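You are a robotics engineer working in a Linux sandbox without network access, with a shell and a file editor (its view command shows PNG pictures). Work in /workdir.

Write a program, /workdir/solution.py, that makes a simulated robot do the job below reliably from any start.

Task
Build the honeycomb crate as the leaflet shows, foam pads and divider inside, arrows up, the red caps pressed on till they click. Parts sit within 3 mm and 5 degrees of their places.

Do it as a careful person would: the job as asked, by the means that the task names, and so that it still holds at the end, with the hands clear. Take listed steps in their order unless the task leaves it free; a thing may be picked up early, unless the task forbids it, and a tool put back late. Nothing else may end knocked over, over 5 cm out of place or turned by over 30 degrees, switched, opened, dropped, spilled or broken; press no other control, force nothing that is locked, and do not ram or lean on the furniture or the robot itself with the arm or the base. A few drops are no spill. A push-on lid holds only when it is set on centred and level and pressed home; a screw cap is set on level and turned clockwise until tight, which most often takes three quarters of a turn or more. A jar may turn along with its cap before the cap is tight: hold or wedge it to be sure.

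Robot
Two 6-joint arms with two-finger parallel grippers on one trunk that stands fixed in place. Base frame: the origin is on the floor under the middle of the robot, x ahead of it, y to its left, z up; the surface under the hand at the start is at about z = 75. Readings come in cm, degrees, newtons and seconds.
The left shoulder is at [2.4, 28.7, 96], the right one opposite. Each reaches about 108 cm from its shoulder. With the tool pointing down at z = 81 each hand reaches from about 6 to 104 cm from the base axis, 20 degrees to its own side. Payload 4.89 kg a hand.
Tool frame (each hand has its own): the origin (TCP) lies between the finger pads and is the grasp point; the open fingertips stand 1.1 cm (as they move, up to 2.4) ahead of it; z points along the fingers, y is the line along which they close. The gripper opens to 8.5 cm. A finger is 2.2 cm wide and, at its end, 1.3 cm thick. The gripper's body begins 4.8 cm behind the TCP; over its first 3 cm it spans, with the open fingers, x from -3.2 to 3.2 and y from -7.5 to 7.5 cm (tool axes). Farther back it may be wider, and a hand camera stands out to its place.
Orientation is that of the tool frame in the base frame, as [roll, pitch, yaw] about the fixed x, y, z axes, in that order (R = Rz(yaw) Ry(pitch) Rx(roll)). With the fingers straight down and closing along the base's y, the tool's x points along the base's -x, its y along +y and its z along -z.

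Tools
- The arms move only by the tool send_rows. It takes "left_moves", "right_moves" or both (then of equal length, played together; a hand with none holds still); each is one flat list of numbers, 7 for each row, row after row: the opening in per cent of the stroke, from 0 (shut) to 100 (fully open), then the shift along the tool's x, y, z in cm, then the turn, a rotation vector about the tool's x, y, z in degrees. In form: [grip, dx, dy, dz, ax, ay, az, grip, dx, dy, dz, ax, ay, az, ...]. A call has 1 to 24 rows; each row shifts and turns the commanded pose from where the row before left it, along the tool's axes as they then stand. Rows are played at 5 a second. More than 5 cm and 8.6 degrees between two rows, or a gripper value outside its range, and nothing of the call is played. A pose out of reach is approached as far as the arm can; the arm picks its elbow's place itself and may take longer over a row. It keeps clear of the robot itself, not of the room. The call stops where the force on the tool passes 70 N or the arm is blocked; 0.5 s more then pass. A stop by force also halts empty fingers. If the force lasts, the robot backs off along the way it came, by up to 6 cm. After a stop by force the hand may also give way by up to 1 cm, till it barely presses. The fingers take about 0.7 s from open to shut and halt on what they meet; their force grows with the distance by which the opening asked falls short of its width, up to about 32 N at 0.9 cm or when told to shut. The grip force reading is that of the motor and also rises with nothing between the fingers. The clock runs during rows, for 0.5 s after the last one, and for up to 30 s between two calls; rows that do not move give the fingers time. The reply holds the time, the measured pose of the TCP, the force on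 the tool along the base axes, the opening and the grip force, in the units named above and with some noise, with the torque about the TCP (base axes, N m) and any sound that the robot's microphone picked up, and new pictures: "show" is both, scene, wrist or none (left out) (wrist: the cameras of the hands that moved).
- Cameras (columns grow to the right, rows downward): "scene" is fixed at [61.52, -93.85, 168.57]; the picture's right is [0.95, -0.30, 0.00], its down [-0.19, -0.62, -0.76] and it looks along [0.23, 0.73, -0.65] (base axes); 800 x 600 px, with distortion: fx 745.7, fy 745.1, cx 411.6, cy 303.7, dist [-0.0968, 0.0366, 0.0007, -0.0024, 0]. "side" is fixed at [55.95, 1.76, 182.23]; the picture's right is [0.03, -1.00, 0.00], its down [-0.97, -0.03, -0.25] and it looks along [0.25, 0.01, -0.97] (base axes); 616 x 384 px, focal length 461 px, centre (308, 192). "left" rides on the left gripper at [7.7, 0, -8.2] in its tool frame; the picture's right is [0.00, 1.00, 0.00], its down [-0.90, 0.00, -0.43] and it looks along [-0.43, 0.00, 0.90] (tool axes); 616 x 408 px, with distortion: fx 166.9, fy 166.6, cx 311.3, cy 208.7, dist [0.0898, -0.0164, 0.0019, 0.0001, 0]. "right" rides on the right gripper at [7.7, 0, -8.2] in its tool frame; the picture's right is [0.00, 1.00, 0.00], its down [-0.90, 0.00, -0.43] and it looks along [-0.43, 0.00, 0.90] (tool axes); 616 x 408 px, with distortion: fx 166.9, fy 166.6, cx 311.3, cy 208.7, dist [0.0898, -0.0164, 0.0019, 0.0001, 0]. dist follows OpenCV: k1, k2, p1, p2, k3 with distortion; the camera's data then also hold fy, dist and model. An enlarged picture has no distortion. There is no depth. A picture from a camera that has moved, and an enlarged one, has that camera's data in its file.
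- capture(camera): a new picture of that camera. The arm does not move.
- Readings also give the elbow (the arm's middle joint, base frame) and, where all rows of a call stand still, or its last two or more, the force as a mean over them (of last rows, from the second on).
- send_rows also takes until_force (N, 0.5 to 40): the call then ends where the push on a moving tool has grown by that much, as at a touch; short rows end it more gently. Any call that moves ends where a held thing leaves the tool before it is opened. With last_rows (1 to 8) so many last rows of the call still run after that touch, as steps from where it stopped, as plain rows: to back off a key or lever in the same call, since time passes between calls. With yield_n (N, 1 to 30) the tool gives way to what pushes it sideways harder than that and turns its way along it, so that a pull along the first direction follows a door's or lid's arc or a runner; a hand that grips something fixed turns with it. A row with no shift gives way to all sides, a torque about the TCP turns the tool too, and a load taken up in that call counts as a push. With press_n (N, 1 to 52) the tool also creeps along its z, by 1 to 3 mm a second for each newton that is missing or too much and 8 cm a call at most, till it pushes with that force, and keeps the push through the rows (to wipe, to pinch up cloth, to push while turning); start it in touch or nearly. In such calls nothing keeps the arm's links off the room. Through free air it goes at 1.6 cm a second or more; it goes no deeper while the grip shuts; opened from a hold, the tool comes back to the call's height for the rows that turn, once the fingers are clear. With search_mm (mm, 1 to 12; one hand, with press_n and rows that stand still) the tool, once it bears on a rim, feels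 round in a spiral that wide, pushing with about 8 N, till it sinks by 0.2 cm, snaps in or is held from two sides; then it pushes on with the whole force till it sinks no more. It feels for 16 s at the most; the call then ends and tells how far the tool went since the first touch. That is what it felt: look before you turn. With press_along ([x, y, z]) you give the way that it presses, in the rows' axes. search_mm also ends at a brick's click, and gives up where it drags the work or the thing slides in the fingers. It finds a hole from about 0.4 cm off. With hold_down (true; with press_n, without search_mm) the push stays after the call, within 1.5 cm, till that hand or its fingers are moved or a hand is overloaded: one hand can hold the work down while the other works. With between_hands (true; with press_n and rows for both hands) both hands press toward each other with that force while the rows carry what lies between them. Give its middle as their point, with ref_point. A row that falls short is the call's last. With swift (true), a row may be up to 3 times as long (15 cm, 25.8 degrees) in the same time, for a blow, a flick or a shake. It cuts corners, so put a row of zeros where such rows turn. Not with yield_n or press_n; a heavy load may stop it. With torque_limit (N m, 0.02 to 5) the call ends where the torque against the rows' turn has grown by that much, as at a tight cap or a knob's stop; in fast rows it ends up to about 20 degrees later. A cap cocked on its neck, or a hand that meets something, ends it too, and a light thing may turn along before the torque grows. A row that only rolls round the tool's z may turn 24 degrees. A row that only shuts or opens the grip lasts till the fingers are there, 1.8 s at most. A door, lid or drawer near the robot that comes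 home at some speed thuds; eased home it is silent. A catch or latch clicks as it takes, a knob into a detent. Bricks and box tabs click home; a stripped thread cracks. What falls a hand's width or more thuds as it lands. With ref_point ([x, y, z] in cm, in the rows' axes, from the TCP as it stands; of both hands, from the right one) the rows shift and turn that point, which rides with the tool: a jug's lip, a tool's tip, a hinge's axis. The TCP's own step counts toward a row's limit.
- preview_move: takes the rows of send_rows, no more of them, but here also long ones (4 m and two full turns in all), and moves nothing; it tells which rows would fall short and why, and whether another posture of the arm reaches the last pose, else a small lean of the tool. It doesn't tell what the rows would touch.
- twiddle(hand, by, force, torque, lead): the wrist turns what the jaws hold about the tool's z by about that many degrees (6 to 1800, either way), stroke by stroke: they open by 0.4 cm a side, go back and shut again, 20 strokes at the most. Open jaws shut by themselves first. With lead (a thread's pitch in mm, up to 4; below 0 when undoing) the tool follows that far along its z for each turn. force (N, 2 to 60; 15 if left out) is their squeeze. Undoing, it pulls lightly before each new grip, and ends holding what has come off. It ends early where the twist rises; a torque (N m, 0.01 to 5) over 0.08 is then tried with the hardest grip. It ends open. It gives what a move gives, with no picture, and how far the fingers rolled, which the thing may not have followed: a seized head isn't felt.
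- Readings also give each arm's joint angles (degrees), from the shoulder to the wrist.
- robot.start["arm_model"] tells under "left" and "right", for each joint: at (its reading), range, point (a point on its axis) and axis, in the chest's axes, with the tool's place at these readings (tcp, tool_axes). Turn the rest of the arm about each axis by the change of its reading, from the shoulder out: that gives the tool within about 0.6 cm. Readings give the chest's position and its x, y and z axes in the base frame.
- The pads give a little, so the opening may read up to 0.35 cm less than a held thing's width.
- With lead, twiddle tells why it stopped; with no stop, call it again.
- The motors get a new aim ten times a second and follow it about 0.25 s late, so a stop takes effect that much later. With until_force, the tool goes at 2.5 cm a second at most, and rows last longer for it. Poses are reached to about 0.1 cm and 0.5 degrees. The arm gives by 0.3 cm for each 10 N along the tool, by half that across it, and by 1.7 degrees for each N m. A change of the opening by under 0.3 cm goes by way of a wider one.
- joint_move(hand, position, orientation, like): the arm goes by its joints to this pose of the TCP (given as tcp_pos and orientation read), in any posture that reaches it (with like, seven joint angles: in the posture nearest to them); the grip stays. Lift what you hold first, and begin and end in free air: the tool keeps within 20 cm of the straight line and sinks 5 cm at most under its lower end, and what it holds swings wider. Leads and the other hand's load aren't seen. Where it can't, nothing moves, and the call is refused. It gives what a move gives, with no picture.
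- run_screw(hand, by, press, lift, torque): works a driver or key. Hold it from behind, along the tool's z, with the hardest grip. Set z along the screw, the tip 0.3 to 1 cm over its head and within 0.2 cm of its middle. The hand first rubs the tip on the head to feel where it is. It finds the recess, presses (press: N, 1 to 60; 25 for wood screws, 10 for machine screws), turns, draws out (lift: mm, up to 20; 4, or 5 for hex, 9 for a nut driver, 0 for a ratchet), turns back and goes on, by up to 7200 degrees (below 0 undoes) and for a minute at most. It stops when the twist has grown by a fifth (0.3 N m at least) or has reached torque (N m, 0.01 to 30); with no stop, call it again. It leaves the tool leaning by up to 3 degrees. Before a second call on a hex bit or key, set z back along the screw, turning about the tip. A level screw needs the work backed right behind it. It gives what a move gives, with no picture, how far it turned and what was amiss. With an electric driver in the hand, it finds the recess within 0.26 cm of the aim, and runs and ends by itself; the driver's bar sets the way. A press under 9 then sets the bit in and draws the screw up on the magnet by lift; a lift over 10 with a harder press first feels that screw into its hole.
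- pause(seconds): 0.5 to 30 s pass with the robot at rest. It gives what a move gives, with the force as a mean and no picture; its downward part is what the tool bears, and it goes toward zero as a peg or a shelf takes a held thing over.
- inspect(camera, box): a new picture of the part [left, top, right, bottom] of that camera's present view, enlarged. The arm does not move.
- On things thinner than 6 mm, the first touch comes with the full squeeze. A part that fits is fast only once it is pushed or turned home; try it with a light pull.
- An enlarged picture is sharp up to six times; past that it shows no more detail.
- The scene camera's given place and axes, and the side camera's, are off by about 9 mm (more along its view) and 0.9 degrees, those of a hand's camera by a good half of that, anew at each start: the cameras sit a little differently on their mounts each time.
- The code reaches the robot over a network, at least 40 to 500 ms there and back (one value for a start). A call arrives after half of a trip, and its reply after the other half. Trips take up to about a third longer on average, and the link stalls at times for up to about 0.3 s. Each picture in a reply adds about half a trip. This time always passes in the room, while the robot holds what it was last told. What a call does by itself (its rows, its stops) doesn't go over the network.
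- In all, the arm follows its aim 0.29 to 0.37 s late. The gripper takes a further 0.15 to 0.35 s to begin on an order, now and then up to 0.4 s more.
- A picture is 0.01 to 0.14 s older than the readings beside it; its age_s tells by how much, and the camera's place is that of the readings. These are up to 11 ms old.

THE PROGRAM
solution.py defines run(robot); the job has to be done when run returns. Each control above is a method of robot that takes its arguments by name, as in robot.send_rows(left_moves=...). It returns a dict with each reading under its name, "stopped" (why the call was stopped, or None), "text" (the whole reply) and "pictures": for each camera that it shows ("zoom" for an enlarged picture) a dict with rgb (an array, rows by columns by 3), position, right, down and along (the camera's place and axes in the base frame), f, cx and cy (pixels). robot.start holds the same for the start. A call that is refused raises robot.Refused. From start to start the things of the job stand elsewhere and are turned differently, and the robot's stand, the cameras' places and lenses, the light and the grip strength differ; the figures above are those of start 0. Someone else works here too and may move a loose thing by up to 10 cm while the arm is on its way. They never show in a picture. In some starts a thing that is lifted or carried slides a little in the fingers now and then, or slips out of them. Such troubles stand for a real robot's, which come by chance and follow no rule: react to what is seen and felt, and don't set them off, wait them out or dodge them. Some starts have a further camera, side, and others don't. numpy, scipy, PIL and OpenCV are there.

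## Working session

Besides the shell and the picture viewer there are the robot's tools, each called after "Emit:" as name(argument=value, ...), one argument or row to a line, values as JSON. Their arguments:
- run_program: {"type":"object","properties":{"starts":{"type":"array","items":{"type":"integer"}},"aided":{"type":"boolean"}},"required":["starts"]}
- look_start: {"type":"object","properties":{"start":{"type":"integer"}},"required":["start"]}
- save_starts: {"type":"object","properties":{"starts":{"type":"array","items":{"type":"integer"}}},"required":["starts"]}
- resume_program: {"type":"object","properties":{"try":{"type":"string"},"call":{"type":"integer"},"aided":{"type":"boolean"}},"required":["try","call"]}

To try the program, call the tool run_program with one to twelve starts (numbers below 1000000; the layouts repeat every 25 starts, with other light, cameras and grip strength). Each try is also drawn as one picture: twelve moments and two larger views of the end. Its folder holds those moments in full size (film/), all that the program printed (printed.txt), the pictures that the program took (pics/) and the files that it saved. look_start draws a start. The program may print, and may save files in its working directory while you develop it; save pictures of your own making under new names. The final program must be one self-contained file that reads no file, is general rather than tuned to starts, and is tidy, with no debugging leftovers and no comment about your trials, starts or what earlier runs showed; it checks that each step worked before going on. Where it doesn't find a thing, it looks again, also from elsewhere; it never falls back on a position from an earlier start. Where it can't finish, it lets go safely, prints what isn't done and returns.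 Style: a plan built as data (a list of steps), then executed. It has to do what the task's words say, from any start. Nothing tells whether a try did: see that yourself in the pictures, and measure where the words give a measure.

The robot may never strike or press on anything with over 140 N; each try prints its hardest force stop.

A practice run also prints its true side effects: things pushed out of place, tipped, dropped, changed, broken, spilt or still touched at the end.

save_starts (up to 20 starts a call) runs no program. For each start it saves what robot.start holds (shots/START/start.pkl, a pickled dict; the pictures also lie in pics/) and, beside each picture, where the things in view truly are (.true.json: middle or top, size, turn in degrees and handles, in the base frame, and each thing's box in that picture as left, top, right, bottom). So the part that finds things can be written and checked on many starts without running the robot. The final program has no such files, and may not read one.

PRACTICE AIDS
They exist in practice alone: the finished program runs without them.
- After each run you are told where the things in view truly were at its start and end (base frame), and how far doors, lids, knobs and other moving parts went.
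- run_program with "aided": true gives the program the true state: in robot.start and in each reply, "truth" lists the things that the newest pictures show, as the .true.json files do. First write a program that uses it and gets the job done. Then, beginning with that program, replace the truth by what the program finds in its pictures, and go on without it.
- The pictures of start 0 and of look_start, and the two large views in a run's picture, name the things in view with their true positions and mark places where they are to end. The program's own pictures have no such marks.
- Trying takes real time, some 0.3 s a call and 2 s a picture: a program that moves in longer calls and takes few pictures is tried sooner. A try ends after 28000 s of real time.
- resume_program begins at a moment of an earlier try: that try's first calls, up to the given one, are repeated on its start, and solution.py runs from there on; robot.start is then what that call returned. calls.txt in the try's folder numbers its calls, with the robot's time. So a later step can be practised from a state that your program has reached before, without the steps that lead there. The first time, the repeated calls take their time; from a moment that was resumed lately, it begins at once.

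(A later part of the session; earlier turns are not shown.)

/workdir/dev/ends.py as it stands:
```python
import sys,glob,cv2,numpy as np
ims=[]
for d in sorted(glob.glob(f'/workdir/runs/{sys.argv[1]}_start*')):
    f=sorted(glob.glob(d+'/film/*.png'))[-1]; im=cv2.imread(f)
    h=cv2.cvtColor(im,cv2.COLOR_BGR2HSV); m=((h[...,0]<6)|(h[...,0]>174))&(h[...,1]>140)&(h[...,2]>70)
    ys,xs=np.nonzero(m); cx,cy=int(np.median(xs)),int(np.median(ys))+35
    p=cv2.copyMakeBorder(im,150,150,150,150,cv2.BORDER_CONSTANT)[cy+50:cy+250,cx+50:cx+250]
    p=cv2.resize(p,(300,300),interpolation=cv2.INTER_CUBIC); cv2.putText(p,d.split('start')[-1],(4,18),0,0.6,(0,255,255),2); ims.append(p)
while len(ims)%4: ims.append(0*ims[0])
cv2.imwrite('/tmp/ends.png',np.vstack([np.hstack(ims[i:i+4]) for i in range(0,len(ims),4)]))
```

Emit:
run_program(
  starts=[324,325,326,327,328,329,330,331,332,333,334,335],
)

```text
start 324: the program ran to its end; ended at 1317 s after 667 calls; force stops 0; side effects: none; picture: runs/057_start324/film.png
truly, at the start (base frame, cm): corner post middle [90.5, -16.0, 82.1], turned -90.0 degrees; corner post middle [90.5, -20.0, 82.1], turned 0.0 degrees; corner post middle [89.5, -25.0, 82.1], turned 90.0 degrees; corner post middle [89.5, -31.0, 82.1], turned 180.0 degrees; short wall middle [66.4, -24.5, 80.8], turned -90.0 degrees; short wall middle [69.7, -24.5, 80.8], turned -90.0 degrees; white divider middle [73.0, -24.5, 80.0], turned -90.0 degrees; long wall middle [76.3, -24.5, 80.8], turned -90.0 degrees; long wall middle [79.6, -24.5, 80.8], turned -90.0 degrees; foam pad middle [89.0, 31.0, 76.0], turned -90.0 degrees; foam pad middle [97.0, 36.3, 76.0], turned -80.0 degrees; crate lid middle [75.5, 36.1, 77.2], turned -92.0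 degrees; corner cap middle [91.0, 17.6, 75.9], turned -4.0 degrees; corner cap middle [96.4, 0.5, 75.9], turned 0.0 degrees; corner cap middle [91.4, 12.1, 75.9], turned -23.0 degrees; corner cap middle [91.2, -0.1, 75.9], turned 22.0 degrees
truly, at the end (base frame, cm): corner post middle [81.8, 14.0, 86.6], turned -180.0 degrees; corner post middle [68.4, -5.9, 86.6], turned 0.0 degrees; corner post middle [81.7, -5.9, 86.6], turned 90.0 degrees; corner post middle [68.5, 14.1, 86.6], turned -90.0 degrees; short wall middle [75.1, -6.5, 85.3], turned -180.0 degrees; short wall middle [75.1, 14.5, 85.3], turned 180.0 degrees; white divider middle [75.1, 4.1, 84.5], turned -90.0 degrees; long wall middle [67.9, 4.0, 85.3], turned -90.0 degrees; long wall middle [82.3, 4.0, 85.3], turned -90.0 degrees; foam pad middle [78.8, 4.0, 81.3], turned -90.0 degrees; foam pad middle [71.5, 4.1, 81.3], turned -90.0 degrees; crate lid middle [75.1, 4.1, 92.5], turned -90.0 degrees; corner cap middle [67.9, 14.6, 92.7], turned -26.0 degrees; corner cap middle [67.9, -6.5, 92.7], turned -9.0 degrees; corner cap middle [82.3, 14.5, 92.7], turned -31.0 degrees; corner cap middle [82.3, -6.4, 92.7], turned 31.0 degrees
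the divider is not where it was; trying again
the divider is not where it was; trying again
the lid is not where it was; trying again
The crate is built.

start 325: the program ran to its end; ended at 1524 s after 700 calls; force stops 0; side effects: none; picture: runs/057_start325/film.png
truly, at the start (base frame, cm): corner post middle [90.5, -16.0, 82.1], turned -90.0 degrees; corner post middle [90.5, -20.0, 82.1], turned 0.0 degrees; corner post middle [89.5, -25.0, 82.1], turned 90.0 degrees; corner post middle [89.5, -31.0, 82.1], turned 180.0 degrees; short wall middle [66.4, -24.5, 80.8], turned -90.0 degrees; short wall middle [69.7, -24.5, 80.8], turned -90.0 degrees; white divider middle [73.0, -24.5, 80.0], turned -90.0 degrees; long wall middle [76.3, -24.5, 80.8], turned -90.0 degrees; long wall middle [79.6, -24.5, 80.8], turned -90.0 degrees; foam pad middle [89.0, 31.0, 76.0], turned -90.0 degrees; foam pad middle [97.9, 31.8, 76.0], turned -91.0 degrees; crate lid middle [75.2, 37.7, 77.2], turned -89.0 degrees; corner cap middle [91.2, 17.8, 75.9], turned -25.0 degrees; corner cap middle [91.8, 8.1, 75.9], turned -12.0 degrees; corner cap middle [91.0, 1.1, 75.9], turned 27.0 degrees; corner cap middle [93.0, -4.8, 75.9], turned 6.0 degrees
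truly, at the end (base frame, cm): corner post middle [81.8, 14.1, 86.6], turned -180.0 degrees; corner post middle [68.6, -5.9, 86.6], turned 2.0 degrees; corner post middle [81.9, -5.8, 86.6], turned 89.0 degrees; corner post middle [68.5, 14.0, 86.6], turned -89.0 degrees; short wall middle [75.2, -6.4, 85.3], turned -180.0 degrees; short wall middle [75.1, 14.6, 85.3], turned 0.0 degrees; white divider middle [75.2, 4.1, 84.5], turned -90.0 degrees; long wall middle [68.0, 4.0, 85.3], turned -90.0 degrees; long wall middle [82.4, 4.2, 85.3], turned -90.0 degrees; foam pad middle [78.9, 4.2, 81.3], turned -90.0 degrees; foam pad middle [71.5, 4.1, 81.3], turned -90.0 degrees; crate lid middle [75.1, 4.1, 92.5], turned -90.0 degrees; corner cap middle [68.0, 14.6, 92.7], turned -33.0 degrees; corner cap middle [82.4, 14.6, 92.7], turned -25.0 degrees; corner cap middle [68.0, -6.5, 92.7], turned 84.0 degrees; corner cap middle [82.5, -6.4, 92.7], turned 115.0 degrees
the lid is not where it was; trying again
the cap slipped out of the fingers; trying again
The crate is built.

start 326: the program ran to its end; ended at 1521 s after 692 calls; force stops 0; side effects: none; picture: runs/057_start326/film.png
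truly, at the start (base frame, cm): corner post middle [90.5, -16.0, 82.1], turned -90.0 degrees; corner post middle [90.5, -20.0, 82.1], turned 0.0 degrees; corner post middle [89.5, -25.0, 82.1], turned 90.0 degrees; corner post middle [89.5, -31.0, 82.1], turned 180.0 degrees; short wall middle [66.4, -24.5, 80.8], turned -90.0 degrees; short wall middle [69.7, -24.5, 80.8], turned -90.0 degrees; white divider middle [73.0, -24.5, 80.0], turned -90.0 degrees; long wall middle [76.3, -24.5, 80.8], turned -90.0 degrees; long wall middle [79.6, -24.5, 80.8], turned -90.0 degrees; foam pad middle [86.3, 30.6, 76.0], turned -86.0 degrees; foam pad middle [95.5, 36.4, 76.0], turned -96.0 degrees; crate lid middle [71.5, 33.5, 77.2], turned -92.0 degrees; corner cap middle [89.2, 17.2, 75.9], turned 23.0 degrees; corner cap middle [92.6, 7.7, 75.9], turned -3.0 degrees; corner cap middle [95.2, 0.3, 75.9], turned 7.0 degrees; corner cap middle [91.9, -7.3, 75.9], turned -17.0 degrees
truly, at the end (base frame, cm): corner post middle [81.8, -5.9, 86.6], turned 88.0 degrees; corner post middle [68.5, -5.9, 86.6], turned 0.0 degrees; corner post middle [81.9, 13.9, 86.6], turned -180.0 degrees; corner post middle [68.5, 14.0, 86.6], turned -90.0 degrees; short wall middle [75.1, -6.4, 85.3], turned 0.0 degrees; short wall middle [75.2, 14.6, 85.3], turned 180.0 degrees; white divider middle [75.2, 4.1, 84.5], turned -90.0 degrees; long wall middle [82.4, 4.0, 85.3], turned -90.0 degrees; long wall middle [68.0, 4.1, 85.3], turned -90.0 degrees; foam pad middle [78.9, 4.0, 81.3], turned -90.0 degrees; foam pad middle [71.6, 4.0, 81.3], turned -90.0 degrees; crate lid middle [75.1, 4.0, 92.5], turned -90.0 degrees; corner cap middle [68.0, 14.6, 92.7], turned -10.0 degrees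; corner cap middle [82.4, 14.5, 92.7], turned -8.0 degrees; corner cap middle [82.3, -6.5, 92.7], turned -91.0 degrees; corner cap middle [67.9, -6.4, 92.7], turned 57.0 degrees
the cap slipped out of the fingers; trying again
the long wall slipped out of the fingers; trying again
the short wall slipped out of the fingers; trying again
the cap is not where it was; trying again
The crate is built.

start 327: the program ran to its end; ended at 1480 s after 608 calls; force stops 0; side effects: none; picture: runs/057_start327/film.png
truly, at the start (base frame, cm): corner post middle [90.5, -16.0, 82.1], turned -90.0 degrees; corner post middle [90.5, -20.0, 82.1], turned 0.0 degrees; corner post middle [89.5, -25.0, 82.1], turned 90.0 degrees; corner post middle [89.5, -31.0, 82.1], turned 180.0 degrees; short wall middle [66.4, -24.5, 80.8], turned -90.0 degrees; short wall middle [69.7, -24.5, 80.8], turned -90.0 degrees; white divider middle [73.0, -24.5, 80.0], turned -90.0 degrees; long wall middle [76.3, -24.5, 80.8], turned -90.0 degrees; long wall middle [79.6, -24.5, 80.8], turned -90.0 degrees; foam pad middle [88.8, 35.3, 76.0], turned -92.0 degrees; foam pad middle [97.1, 30.4, 76.0], turned -87.0 degrees; crate lid middle [74.6, 37.6, 77.2], turned -87.0 degrees; corner cap middle [96.3, 13.4, 75.9], turned -24.0 degrees; corner cap middle [96.1, 2.3, 75.9], turned -12.0 degrees; corner cap middle [89.5, 3.1, 75.9], turned -7.0 degrees; corner cap middle [91.1, -8.4, 75.9], turned 17.0 degrees
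truly, at the end (base frame, cm): corner post middle [81.9, -5.9, 86.6], turned 91.0 degrees; corner post middle [68.6, -5.9, 86.6], turned 0.0 degrees; corner post middle [82.0, 14.1, 86.6], turned 180.0 degrees; corner post middle [68.6, 14.1, 86.6], turned -90.0 degrees; short wall middle [75.3, -6.4, 85.3], turned 0.0 degrees; short wall middle [75.2, 14.6, 85.3], turned 0.0 degrees; white divider middle [75.2, 4.2, 84.5], turned -90.0 degrees; long wall middle [68.1, 4.1, 85.3], turned -90.0 degrees; long wall middle [82.4, 4.1, 85.3], turned -90.0 degrees; foam pad middle [78.9, 4.1, 81.3], turned -90.0 degrees; foam pad middle [71.7, 4.1, 81.3], turned -90.0 degrees; crate lid middle [75.3, 4.0, 92.5], turned -90.0 degrees; corner cap middle [82.5, 14.6, 92.7], turned -46.0 degrees; corner cap middle [68.0, -6.4, 92.7], turned 42.0 degrees; corner cap middle [68.0, 14.6, 92.7], turned -22.0 degrees; corner cap middle [82.4, -6.4, 92.7], turned 20.0 degrees
the cap is not where it was; trying again
The crate is built.

start 328: the program ran to its end; ended at 1164 s after 601 calls; force stops 0; side effects: none; picture: runs/057_start328/film.png
truly, at the start (base frame, cm): corner post middle [90.5, -16.0, 82.1], turned -90.0 degrees; corner post middle [90.5, -20.0, 82.1], turned 0.0 degrees; corner post middle [89.5, -25.0, 82.1], turned 90.0 degrees; corner post middle [89.5, -31.0, 82.1], turned 180.0 degrees; short wall middle [66.4, -24.5, 80.8], turned -90.0 degrees; short wall middle [69.7, -24.5, 80.8], turned -90.0 degrees; white divider middle [73.0, -24.5, 80.0], turned -90.0 degrees; long wall middle [76.3, -24.5, 80.8], turned -90.0 degrees; long wall middle [79.6, -24.5, 80.8], turned -90.0 degrees; foam pad middle [87.2, 35.3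, 76.0], turned -78.0 degrees; foam pad middle [97.1, 36.6, 76.0], turned -93.0 degrees; crate lid middle [72.3, 37.4, 77.2], turned -90.0 degrees; corner cap middle [90.4, 15.6, 75.9], turned -29.0 degrees; corner cap middle [95.2, 7.3, 75.9], turned 7.0 degrees; corner cap middle [90.1, 8.5, 75.9], turned -20.0 degrees; corner cap middle [92.3, -1.1, 75.9], turned 2.0 degrees
truly, at the end (base frame, cm): corner post middle [81.7, 14.0, 86.6], turned 179.0 degrees; corner post middle [68.4, -5.9, 86.6], turned 0.0 degrees; corner post middle [81.8, -5.9, 86.6], turned 89.0 degrees; corner post middle [68.5, 14.0, 86.6], turned -90.0 degrees; short wall middle [75.0, -6.4, 85.3], turned 0.0 degrees; short wall middle [75.1, 14.6, 85.3], turned 0.0 degrees; white divider middle [75.1, 4.1, 84.5], turned -90.0 degrees; long wall middle [67.9, 4.1, 85.3], turned -90.0 degrees; long wall middle [82.3, 4.1, 85.3], turned -90.0 degrees; foam pad middle [78.8, 4.1, 81.3], turned -90.0 degrees; foam pad middle [71.5, 4.2, 81.3], turned -90.0 degrees; crate lid middle [75.1, 4.0, 92.5], turned -90.0 degrees; corner cap middle [67.9, 14.6, 92.7], turned -36.0 degrees; corner cap middle [82.3, 14.6, 92.7], turned -12.0 degrees; corner cap middle [82.3, -6.4, 92.7], turned -57.0 degrees; corner cap middle [67.9, -6.4, 92.7], turned 14.0 degrees
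the long wall slipped out of the fingers; trying again
The crate is built.

start 329: the program ran to its end; ended at 1370 s after 572 calls; force stops 0; side effects: none; picture: runs/057_start329/film.png
truly, at the start (base frame, cm): corner post middle [90.5, -16.0, 82.1], turned -90.0 degrees; corner post middle [90.5, -20.0, 82.1], turned 0.0 degrees; corner post middle [89.5, -25.0, 82.1], turned 90.0 degrees; corner post middle [89.5, -31.0, 82.1], turned 180.0 degrees; short wall middle [66.4, -24.5, 80.8], turned -90.0 degrees; short wall middle [69.7, -24.5, 80.8], turned -90.0 degrees; white divider middle [73.0, -24.5, 80.0], turned -90.0 degrees; long wall middle [76.3, -24.5, 80.8], turned -90.0 degrees; long wall middle [79.6, -24.5, 80.8], turned -90.0 degrees; foam pad middle [89.7, 31.7, 76.0], turned -89.0 degrees; foam pad middle [97.5, 35.0, 76.0], turned -85.0 degrees; crate lid middle [75.1, 38.0, 77.2], turned -93.0 degrees; corner cap middle [96.1, 3.9, 75.9], turned 6.0 degrees; corner cap middle [91.1, 14.7, 75.9], turned -3.0 degrees; corner cap middle [90.2, 8.5, 75.9], turned -9.0 degrees; corner cap middle [89.6, -8.5, 75.9], turned -4.0 degrees
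truly, at the end (base frame, cm): corner post middle [81.8, -5.9, 86.6], turned 89.0 degrees; corner post middle [68.5, -6.0, 86.6], turned 1.0 degrees; corner post middle [81.8, 14.0, 86.6], turned -180.0 degrees; corner post middle [68.5, 13.9, 86.6], turned -90.0 degrees; short wall middle [75.2, -6.5, 85.3], turned 1.0 degrees; short wall middle [75.1, 14.5, 85.3], turned 0.0 degrees; white divider middle [75.1, 4.0, 84.5], turned -90.0 degrees; long wall middle [68.0, 4.0, 85.3], turned -90.0 degrees; long wall middle [82.4, 4.0, 85.3], turned -90.0 degrees; foam pad middle [78.8, 4.1, 81.3], turned -90.0 degrees; foam pad middle [71.5, 4.0, 81.3], turned -90.0 degrees; crate lid middle [75.2, 3.9, 92.5], turned -90.0 degrees; corner cap middle [68.0, -6.6, 92.7], turned 58.0 degrees; corner cap middle [82.4, 14.6, 92.7], turned -11.0 degrees; corner cap middle [68.0, 14.5, 92.7], turned -26.0 degrees; corner cap middle [82.4, -6.5, 92.7], turned -11.0 degrees
the cap slipped out of the fingers; trying again
The crate is built.

start 330: the program ran to its end; ended at 1087 s after 564 calls; force stops 0; side effects: none; picture: runs/057_start330/film.png
truly, at the start (base frame, cm): corner post middle [90.5, -16.0, 82.1], turned -90.0 degrees; corner post middle [90.5, -20.0, 82.1], turned 0.0 degrees; corner post middle [89.5, -25.0, 82.1], turned 90.0 degrees; corner post middle [89.5, -31.0, 82.1], turned 180.0 degrees; short wall middle [66.4, -24.5, 80.8], turned -90.0 degrees; short wall middle [69.7, -24.5, 80.8], turned -90.0 degrees; white divider middle [73.0, -24.5, 80.0], turned -90.0 degrees; long wall middle [76.3, -24.5, 80.8], turned -90.0 degrees; long wall middle [79.6, -24.5, 80.8], turned -90.0 degrees; foam pad middle [88.9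, 31.3, 76.0], turned -94.0 degrees; foam pad middle [100.7, 31.1, 76.0], turned -71.0 degrees; crate lid middle [73.5, 36.2, 77.2], turned -83.0 degrees; corner cap middle [92.2, 18.6, 75.9], turned 16.0 degrees; corner cap middle [93.2, 10.5, 75.9], turned 16.0 degrees; corner cap middle [89.7, 1.3, 75.9], turned 1.0 degrees; corner cap middle [92.7, -4.1, 75.9], turned 29.0 degrees
truly, at the end (base frame, cm): corner post middle [81.7, 13.9, 86.6], turned -179.0 degrees; corner post middle [68.5, -6.1, 86.6], turned -1.0 degrees; corner post middle [81.7, -6.1, 86.6], turned 93.0 degrees; corner post middle [68.4, 13.9, 86.6], turned -91.0 degrees; short wall middle [75.1, -6.7, 85.3], turned 0.0 degrees; short wall middle [75.1, 14.4, 85.3], turned 0.0 degrees; white divider middle [75.1, 3.8, 84.5], turned -90.0 degrees; long wall middle [67.9, 3.9, 85.3], turned -90.0 degrees; long wall middle [82.3, 3.9, 85.3], turned -90.0 degrees; foam pad middle [78.8, 3.9, 81.3], turned -90.0 degrees; foam pad middle [71.4, 4.0, 81.3], turned -90.0 degrees; crate lid middle [75.1, 3.9, 92.5], turned -90.0 degrees; corner cap middle [67.9, 14.4, 92.7], turned 35.0 degrees; corner cap middle [82.3, 14.4, 92.7], turned -1.0 degrees; corner cap middle [82.3, -6.6, 92.7], turned -4.0 degrees; corner cap middle [67.9, -6.6, 92.7], turned 29.0 degrees
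The crate is built.

start 331: the program ran to its end; ended at 1370 s after 664 calls; force stops 0; side effects: none; picture: runs/057_start331/film.png
truly, at the start (base frame, cm): corner post middle [90.5, -16.0, 82.1], turned -90.0 degrees; corner post middle [90.5, -20.0, 82.1], turned 0.0 degrees; corner post middle [89.5, -25.0, 82.1], turned 90.0 degrees; corner post middle [89.5, -31.0, 82.1], turned 180.0 degrees; short wall middle [66.4, -24.5, 80.8], turned -90.0 degrees; short wall middle [69.7, -24.5, 80.8], turned -90.0 degrees; white divider middle [73.0, -24.5, 80.0], turned -90.0 degrees; long wall middle [76.3, -24.5, 80.8], turned -90.0 degrees; long wall middle [79.6, -24.5, 80.8], turned -90.0 degrees; foam pad middle [90.6, 33.1, 76.0], turned -90.0 degrees; foam pad middle [97.0, 31.0, 76.0], turned -90.0 degrees; crate lid middle [74.3, 33.0, 77.2], turned -86.0 degrees; corner cap middle [90.1, 17.0, 75.9], turned -24.0 degrees; corner cap middle [94.0, 11.4, 75.9], turned 7.0 degrees; corner cap middle [92.6, 5.8, 75.9], turned 11.0 degrees; corner cap middle [93.5, -1.3, 75.9], turned -28.0 degrees
truly, at the end (base frame, cm): corner post middle [81.8, 14.0, 86.6], turned -180.0 degrees; corner post middle [68.5, -5.9, 86.6], turned 0.0 degrees; corner post middle [81.8, -5.8, 86.6], turned 89.0 degrees; corner post middle [68.5, 14.0, 86.6], turned -90.0 degrees; short wall middle [75.1, -6.4, 85.3], turned 180.0 degrees; short wall middle [75.1, 14.5, 85.3], turned 0.0 degrees; white divider middle [75.1, 4.2, 84.5], turned -90.0 degrees; long wall middle [67.9, 4.1, 85.3], turned -90.0 degrees; long wall middle [82.3, 4.1, 85.3], turned -90.0 degrees; foam pad middle [78.8, 4.0, 81.3], turned 90.0 degrees; foam pad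 middle [71.5, 4.0, 81.3], turned -90.0 degrees; crate lid middle [75.1, 4.0, 92.5], turned -90.0 degrees; corner cap middle [68.0, 14.6, 92.7], turned -28.0 degrees; corner cap middle [82.3, -6.4, 92.7], turned 134.0 degrees; corner cap middle [82.4, 14.6, 92.7], turned 57.0 degrees; corner cap middle [67.9, -6.4, 92.7], turned -27.0 degrees
the lid is not where it was; trying again
the cap cannot be set down as it is held; trying again
The crate is built.

start 332: the program ran to its end; ended at 1219 s after 534 calls; force stops 0; side effects: none; picture: runs/057_start332/film.png
truly, at the start (base frame, cm): corner post middle [90.5, -16.0, 82.1], turned -90.0 degrees; corner post middle [90.5, -20.0, 82.1], turned 0.0 degrees; corner post middle [89.5, -25.0, 82.1], turned 90.0 degrees; corner post middle [89.5, -31.0, 82.1], turned 180.0 degrees; short wall middle [66.4, -24.5, 80.8], turned -90.0 degrees; short wall middle [69.7, -24.5, 80.8], turned -90.0 degrees; white divider middle [73.0, -24.5, 80.0], turned -90.0 degrees; long wall middle [76.3, -24.5, 80.8], turned -90.0 degrees; long wall middle [79.6, -24.5, 80.8], turned -90.0 degrees; foam pad middle [90.1, 32.3, 76.0], turned -93.0 degrees; foam pad middle [97.0, 31.0, 76.0], turned -90.0 degrees; crate lid middle [72.6, 36.0, 77.2], turned -83.0 degrees; corner cap middle [89.5, 17.5, 75.9], turned -2.0 degrees; corner cap middle [94.8, 8.5, 75.9], turned -32.0 degrees; corner cap middle [95.7, 2.6, 75.9], turned 2.0 degrees; corner cap middle [94.4, -4.5, 75.9], turned 21.0 degrees
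truly, at the end (base frame, cm): corner post middle [81.7, 14.0, 86.6], turned 179.0 degrees; corner post middle [68.5, -5.9, 86.6], turned 0.0 degrees; corner post middle [81.7, -5.9, 86.6], turned 89.0 degrees; corner post middle [68.5, 14.1, 86.6], turned -90.0 degrees; short wall middle [75.1, -6.4, 85.3], turned -180.0 degrees; short wall middle [75.1, 14.6, 85.3], turned 0.0 degrees; white divider middle [75.1, 4.2, 84.5], turned -90.0 degrees; long wall middle [67.9, 4.2, 85.3], turned -90.0 degrees; long wall middle [82.3, 4.1, 85.3], turned -90.0 degrees; foam pad middle [78.8, 4.1, 81.3], turned -90.0 degrees; foam pad middle [71.4, 4.2, 81.3], turned -90.0 degrees; crate lid middle [75.2, 4.1, 92.5], turned -90.0 degrees; corner cap middle [67.9, 14.6, 92.7], turned -2.0 degrees; corner cap middle [82.3, 14.6, 92.7], turned -50.0 degrees; corner cap middle [67.9, -6.4, 92.7], turned 36.0 degrees; corner cap middle [82.3, -6.4, 92.7], turned 12.0 degrees
the cap is not where it was; trying again
The crate is built.

start 333: the program ran to its end; ended at 1173 s after 550 calls; force stops 0; side effects: none; picture: runs/057_start333/film.png
truly, at the start (base frame, cm): corner post middle [90.5, -16.0, 82.1], turned -90.0 degrees; corner post middle [90.5, -20.0, 82.1], turned 0.0 degrees; corner post middle [89.5, -25.0, 82.1], turned 90.0 degrees; corner post middle [89.5, -31.0, 82.1], turned 180.0 degrees; short wall middle [66.4, -24.5, 80.8], turned -90.0 degrees; short wall middle [69.7, -24.5, 80.8], turned -90.0 degrees; white divider middle [73.0, -24.5, 80.0], turned -90.0 degrees; long wall middle [76.3, -24.5, 80.8], turned -90.0 degrees; long wall middle [79.6, -24.5, 80.8], turned -90.0 degrees; foam pad middle [88.8, 30.4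, 76.0], turned -92.0 degrees; foam pad middle [99.1, 31.7, 76.0], turned -74.0 degrees; crate lid middle [72.7, 36.7, 77.2], turned -83.0 degrees; corner cap middle [89.7, 12.7, 75.9], turned 6.0 degrees; corner cap middle [94.6, 10.5, 75.9], turned -14.0 degrees; corner cap middle [92.4, 1.3, 75.9], turned -16.0 degrees; corner cap middle [89.6, -5.9, 75.9], turned 0.0 degrees
truly, at the end (base frame, cm): corner post middle [81.8, -5.8, 86.6], turned 87.0 degrees; corner post middle [68.4, -5.8, 86.6], turned 0.0 degrees; corner post middle [81.8, 14.1, 86.6], turned 180.0 degrees; corner post middle [68.5, 14.0, 86.6], turned -90.0 degrees; short wall middle [75.1, -6.4, 85.3], turned 0.0 degrees; short wall middle [75.1, 14.6, 85.3], turned 0.0 degrees; white divider middle [75.1, 4.2, 84.5], turned -90.0 degrees; long wall middle [67.9, 4.1, 85.3], turned -90.0 degrees; long wall middle [82.3, 4.1, 85.3], turned -90.0 degrees; foam pad middle [78.8, 4.1, 81.3], turned -90.0 degrees; foam pad middle [71.5, 4.1, 81.3], turned -89.0 degrees; crate lid middle [75.2, 4.0, 92.5], turned -90.0 degrees; corner cap middle [82.3, 14.6, 92.7], turned -22.0 degrees; corner cap middle [67.9, 14.6, 92.7], turned -17.0 degrees; corner cap middle [82.3, -6.4, 92.7], turned -33.0 degrees; corner cap middle [67.9, -6.4, 92.7], turned -10.0 degrees
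the cap is not where it was; trying again
The crate is built.

start 334: the program ran to its end; ended at 1181 s after 560 calls; force stops 0; side effects: none; picture: runs/057_start334/film.png
truly, at the start (base frame, cm): corner post middle [90.5, -16.0, 82.1], turned -90.0 degrees; corner post middle [90.5, -20.0, 82.1], turned 0.0 degrees; corner post middle [89.5, -25.0, 82.1], turned 90.0 degrees; corner post middle [89.5, -31.0, 82.1], turned 180.0 degrees; short wall middle [66.4, -24.5, 80.8], turned -90.0 degrees; short wall middle [69.7, -24.5, 80.8], turned -90.0 degrees; white divider middle [73.0, -24.5, 80.0], turned -90.0 degrees; long wall middle [76.3, -24.5, 80.8], turned -90.0 degrees; long wall middle [79.6, -24.5, 80.8], turned -90.0 degrees; foam pad middle [87.8, 31.2, 76.0], turned -98.0 degrees; foam pad middle [96.5, 29.1, 76.0], turned -96.0 degrees; crate lid middle [73.0, 36.2, 77.2], turned -92.0 degrees; corner cap middle [92.8, 12.0, 75.9], turned 15.0 degrees; corner cap middle [90.0, 6.0, 75.9], turned -1.0 degrees; corner cap middle [95.5, 0.8, 75.9], turned 18.0 degrees; corner cap middle [96.6, -4.6, 75.9], turned 11.0 degrees
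truly, at the end (base frame, cm): corner post middle [81.8, 14.0, 86.6], turned 180.0 degrees; corner post middle [68.5, -5.9, 86.6], turned 0.0 degrees; corner post middle [81.7, -5.9, 86.6], turned 90.0 degrees; corner post middle [68.5, 14.0, 86.6], turned -89.0 degrees; short wall middle [75.1, -6.4, 85.3], turned 180.0 degrees; short wall middle [75.1, 14.6, 85.3], turned 0.0 degrees; white divider middle [75.1, 4.1, 84.5], turned -90.0 degrees; long wall middle [67.9, 4.1, 85.3], turned -90.0 degrees; long wall middle [82.3, 4.0, 85.3], turned -90.0 degrees; foam pad middle [78.8, 4.2, 81.3], turned -90.0 degrees; foam pad middle [71.4, 4.1, 81.3], turned -90.0 degrees; crate lid middle [75.1, 4.1, 92.5], turned -90.0 degrees; corner cap middle [82.3, 14.6, 92.7], turned 10.0 degrees; corner cap middle [67.9, 14.6, 92.7], turned -12.0 degrees; corner cap middle [67.9, -6.4, 92.7], turned 72.0 degrees; corner cap middle [82.3, -6.4, 92.7], turned 12.0 degrees
The crate is built.

start 335: the program ran to its end; ended at 1040 s after 544 calls; force stops 0; side effects: none; picture: runs/057_start335/film.png
truly, at the start (base frame, cm): corner post middle [90.5, -16.0, 82.1], turned -90.0 degrees; corner post middle [90.5, -20.0, 82.1], turned 0.0 degrees; corner post middle [89.5, -25.0, 82.1], turned 90.0 degrees; corner post middle [89.5, -31.0, 82.1], turned 180.0 degrees; short wall middle [66.4, -24.5, 80.8], turned -90.0 degrees; short wall middle [69.7, -24.5, 80.8], turned -90.0 degrees; white divider middle [73.0, -24.5, 80.0], turned -90.0 degrees; long wall middle [76.3, -24.5, 80.8], turned -90.0 degrees; long wall middle [79.6, -24.5, 80.8], turned -90.0 degrees; foam pad middle [88.7, 28.0, 76.0], turned -87.0 degrees; foam pad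 middle [97.0, 36.5, 76.0], turned -100.0 degrees; crate lid middle [73.5, 38.2, 77.2], turned -88.0 degrees; corner cap middle [92.2, 13.0, 75.9], turned -3.0 degrees; corner cap middle [95.6, 7.7, 75.9], turned -4.0 degrees; corner cap middle [91.6, 0.3, 75.9], turned -12.0 degrees; corner cap middle [97.9, -1.9, 75.9], turned -5.0 degrees
truly, at the end (base frame, cm): corner post middle [81.8, 14.0, 86.6], turned -180.0 degrees; corner post middle [68.5, -5.9, 86.6], turned 0.0 degrees; corner post middle [81.8, -5.9, 86.6], turned 90.0 degrees; corner post middle [68.4, 13.9, 86.6], turned -90.0 degrees; short wall middle [75.1, -6.5, 85.3], turned -180.0 degrees; short wall middle [75.1, 14.5, 85.3], turned 180.0 degrees; white divider middle [75.1, 4.1, 84.5], turned -90.0 degrees; long wall middle [67.9, 4.0, 85.3], turned -90.0 degrees; long wall middle [82.3, 4.0, 85.3], turned -90.0 degrees; foam pad middle [78.8, 4.0, 81.3], turned -90.0 degrees; foam pad middle [71.4, 4.0, 81.3], turned -90.0 degrees; crate lid middle [75.1, 4.1, 92.5], turned -90.0 degrees; corner cap middle [67.9, 14.5, 92.7], turned -10.0 degrees; corner cap middle [82.3, 14.5, 92.7], turned -19.0 degrees; corner cap middle [82.4, -6.5, 92.7], turned -45.0 degrees; corner cap middle [67.9, -6.5, 92.7], turned -6.0 degrees
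The crate is built.
```

```bash
cd /workdir && python3 dev/ends.py 057 && cat runs/057_start331/printed.txt && sed -n 1,5p runs/057_start331/calls.txt | cut -c1-200
```

```text
the lid is not where it was; trying again
the cap cannot be set down as it is held; trying again
The crate is built.
1 2.8 s send_rows
2 5.5 s send_rows
3 9.1 s send_rows
4 9.3 s inspect
5 12.3 s send_rows
```

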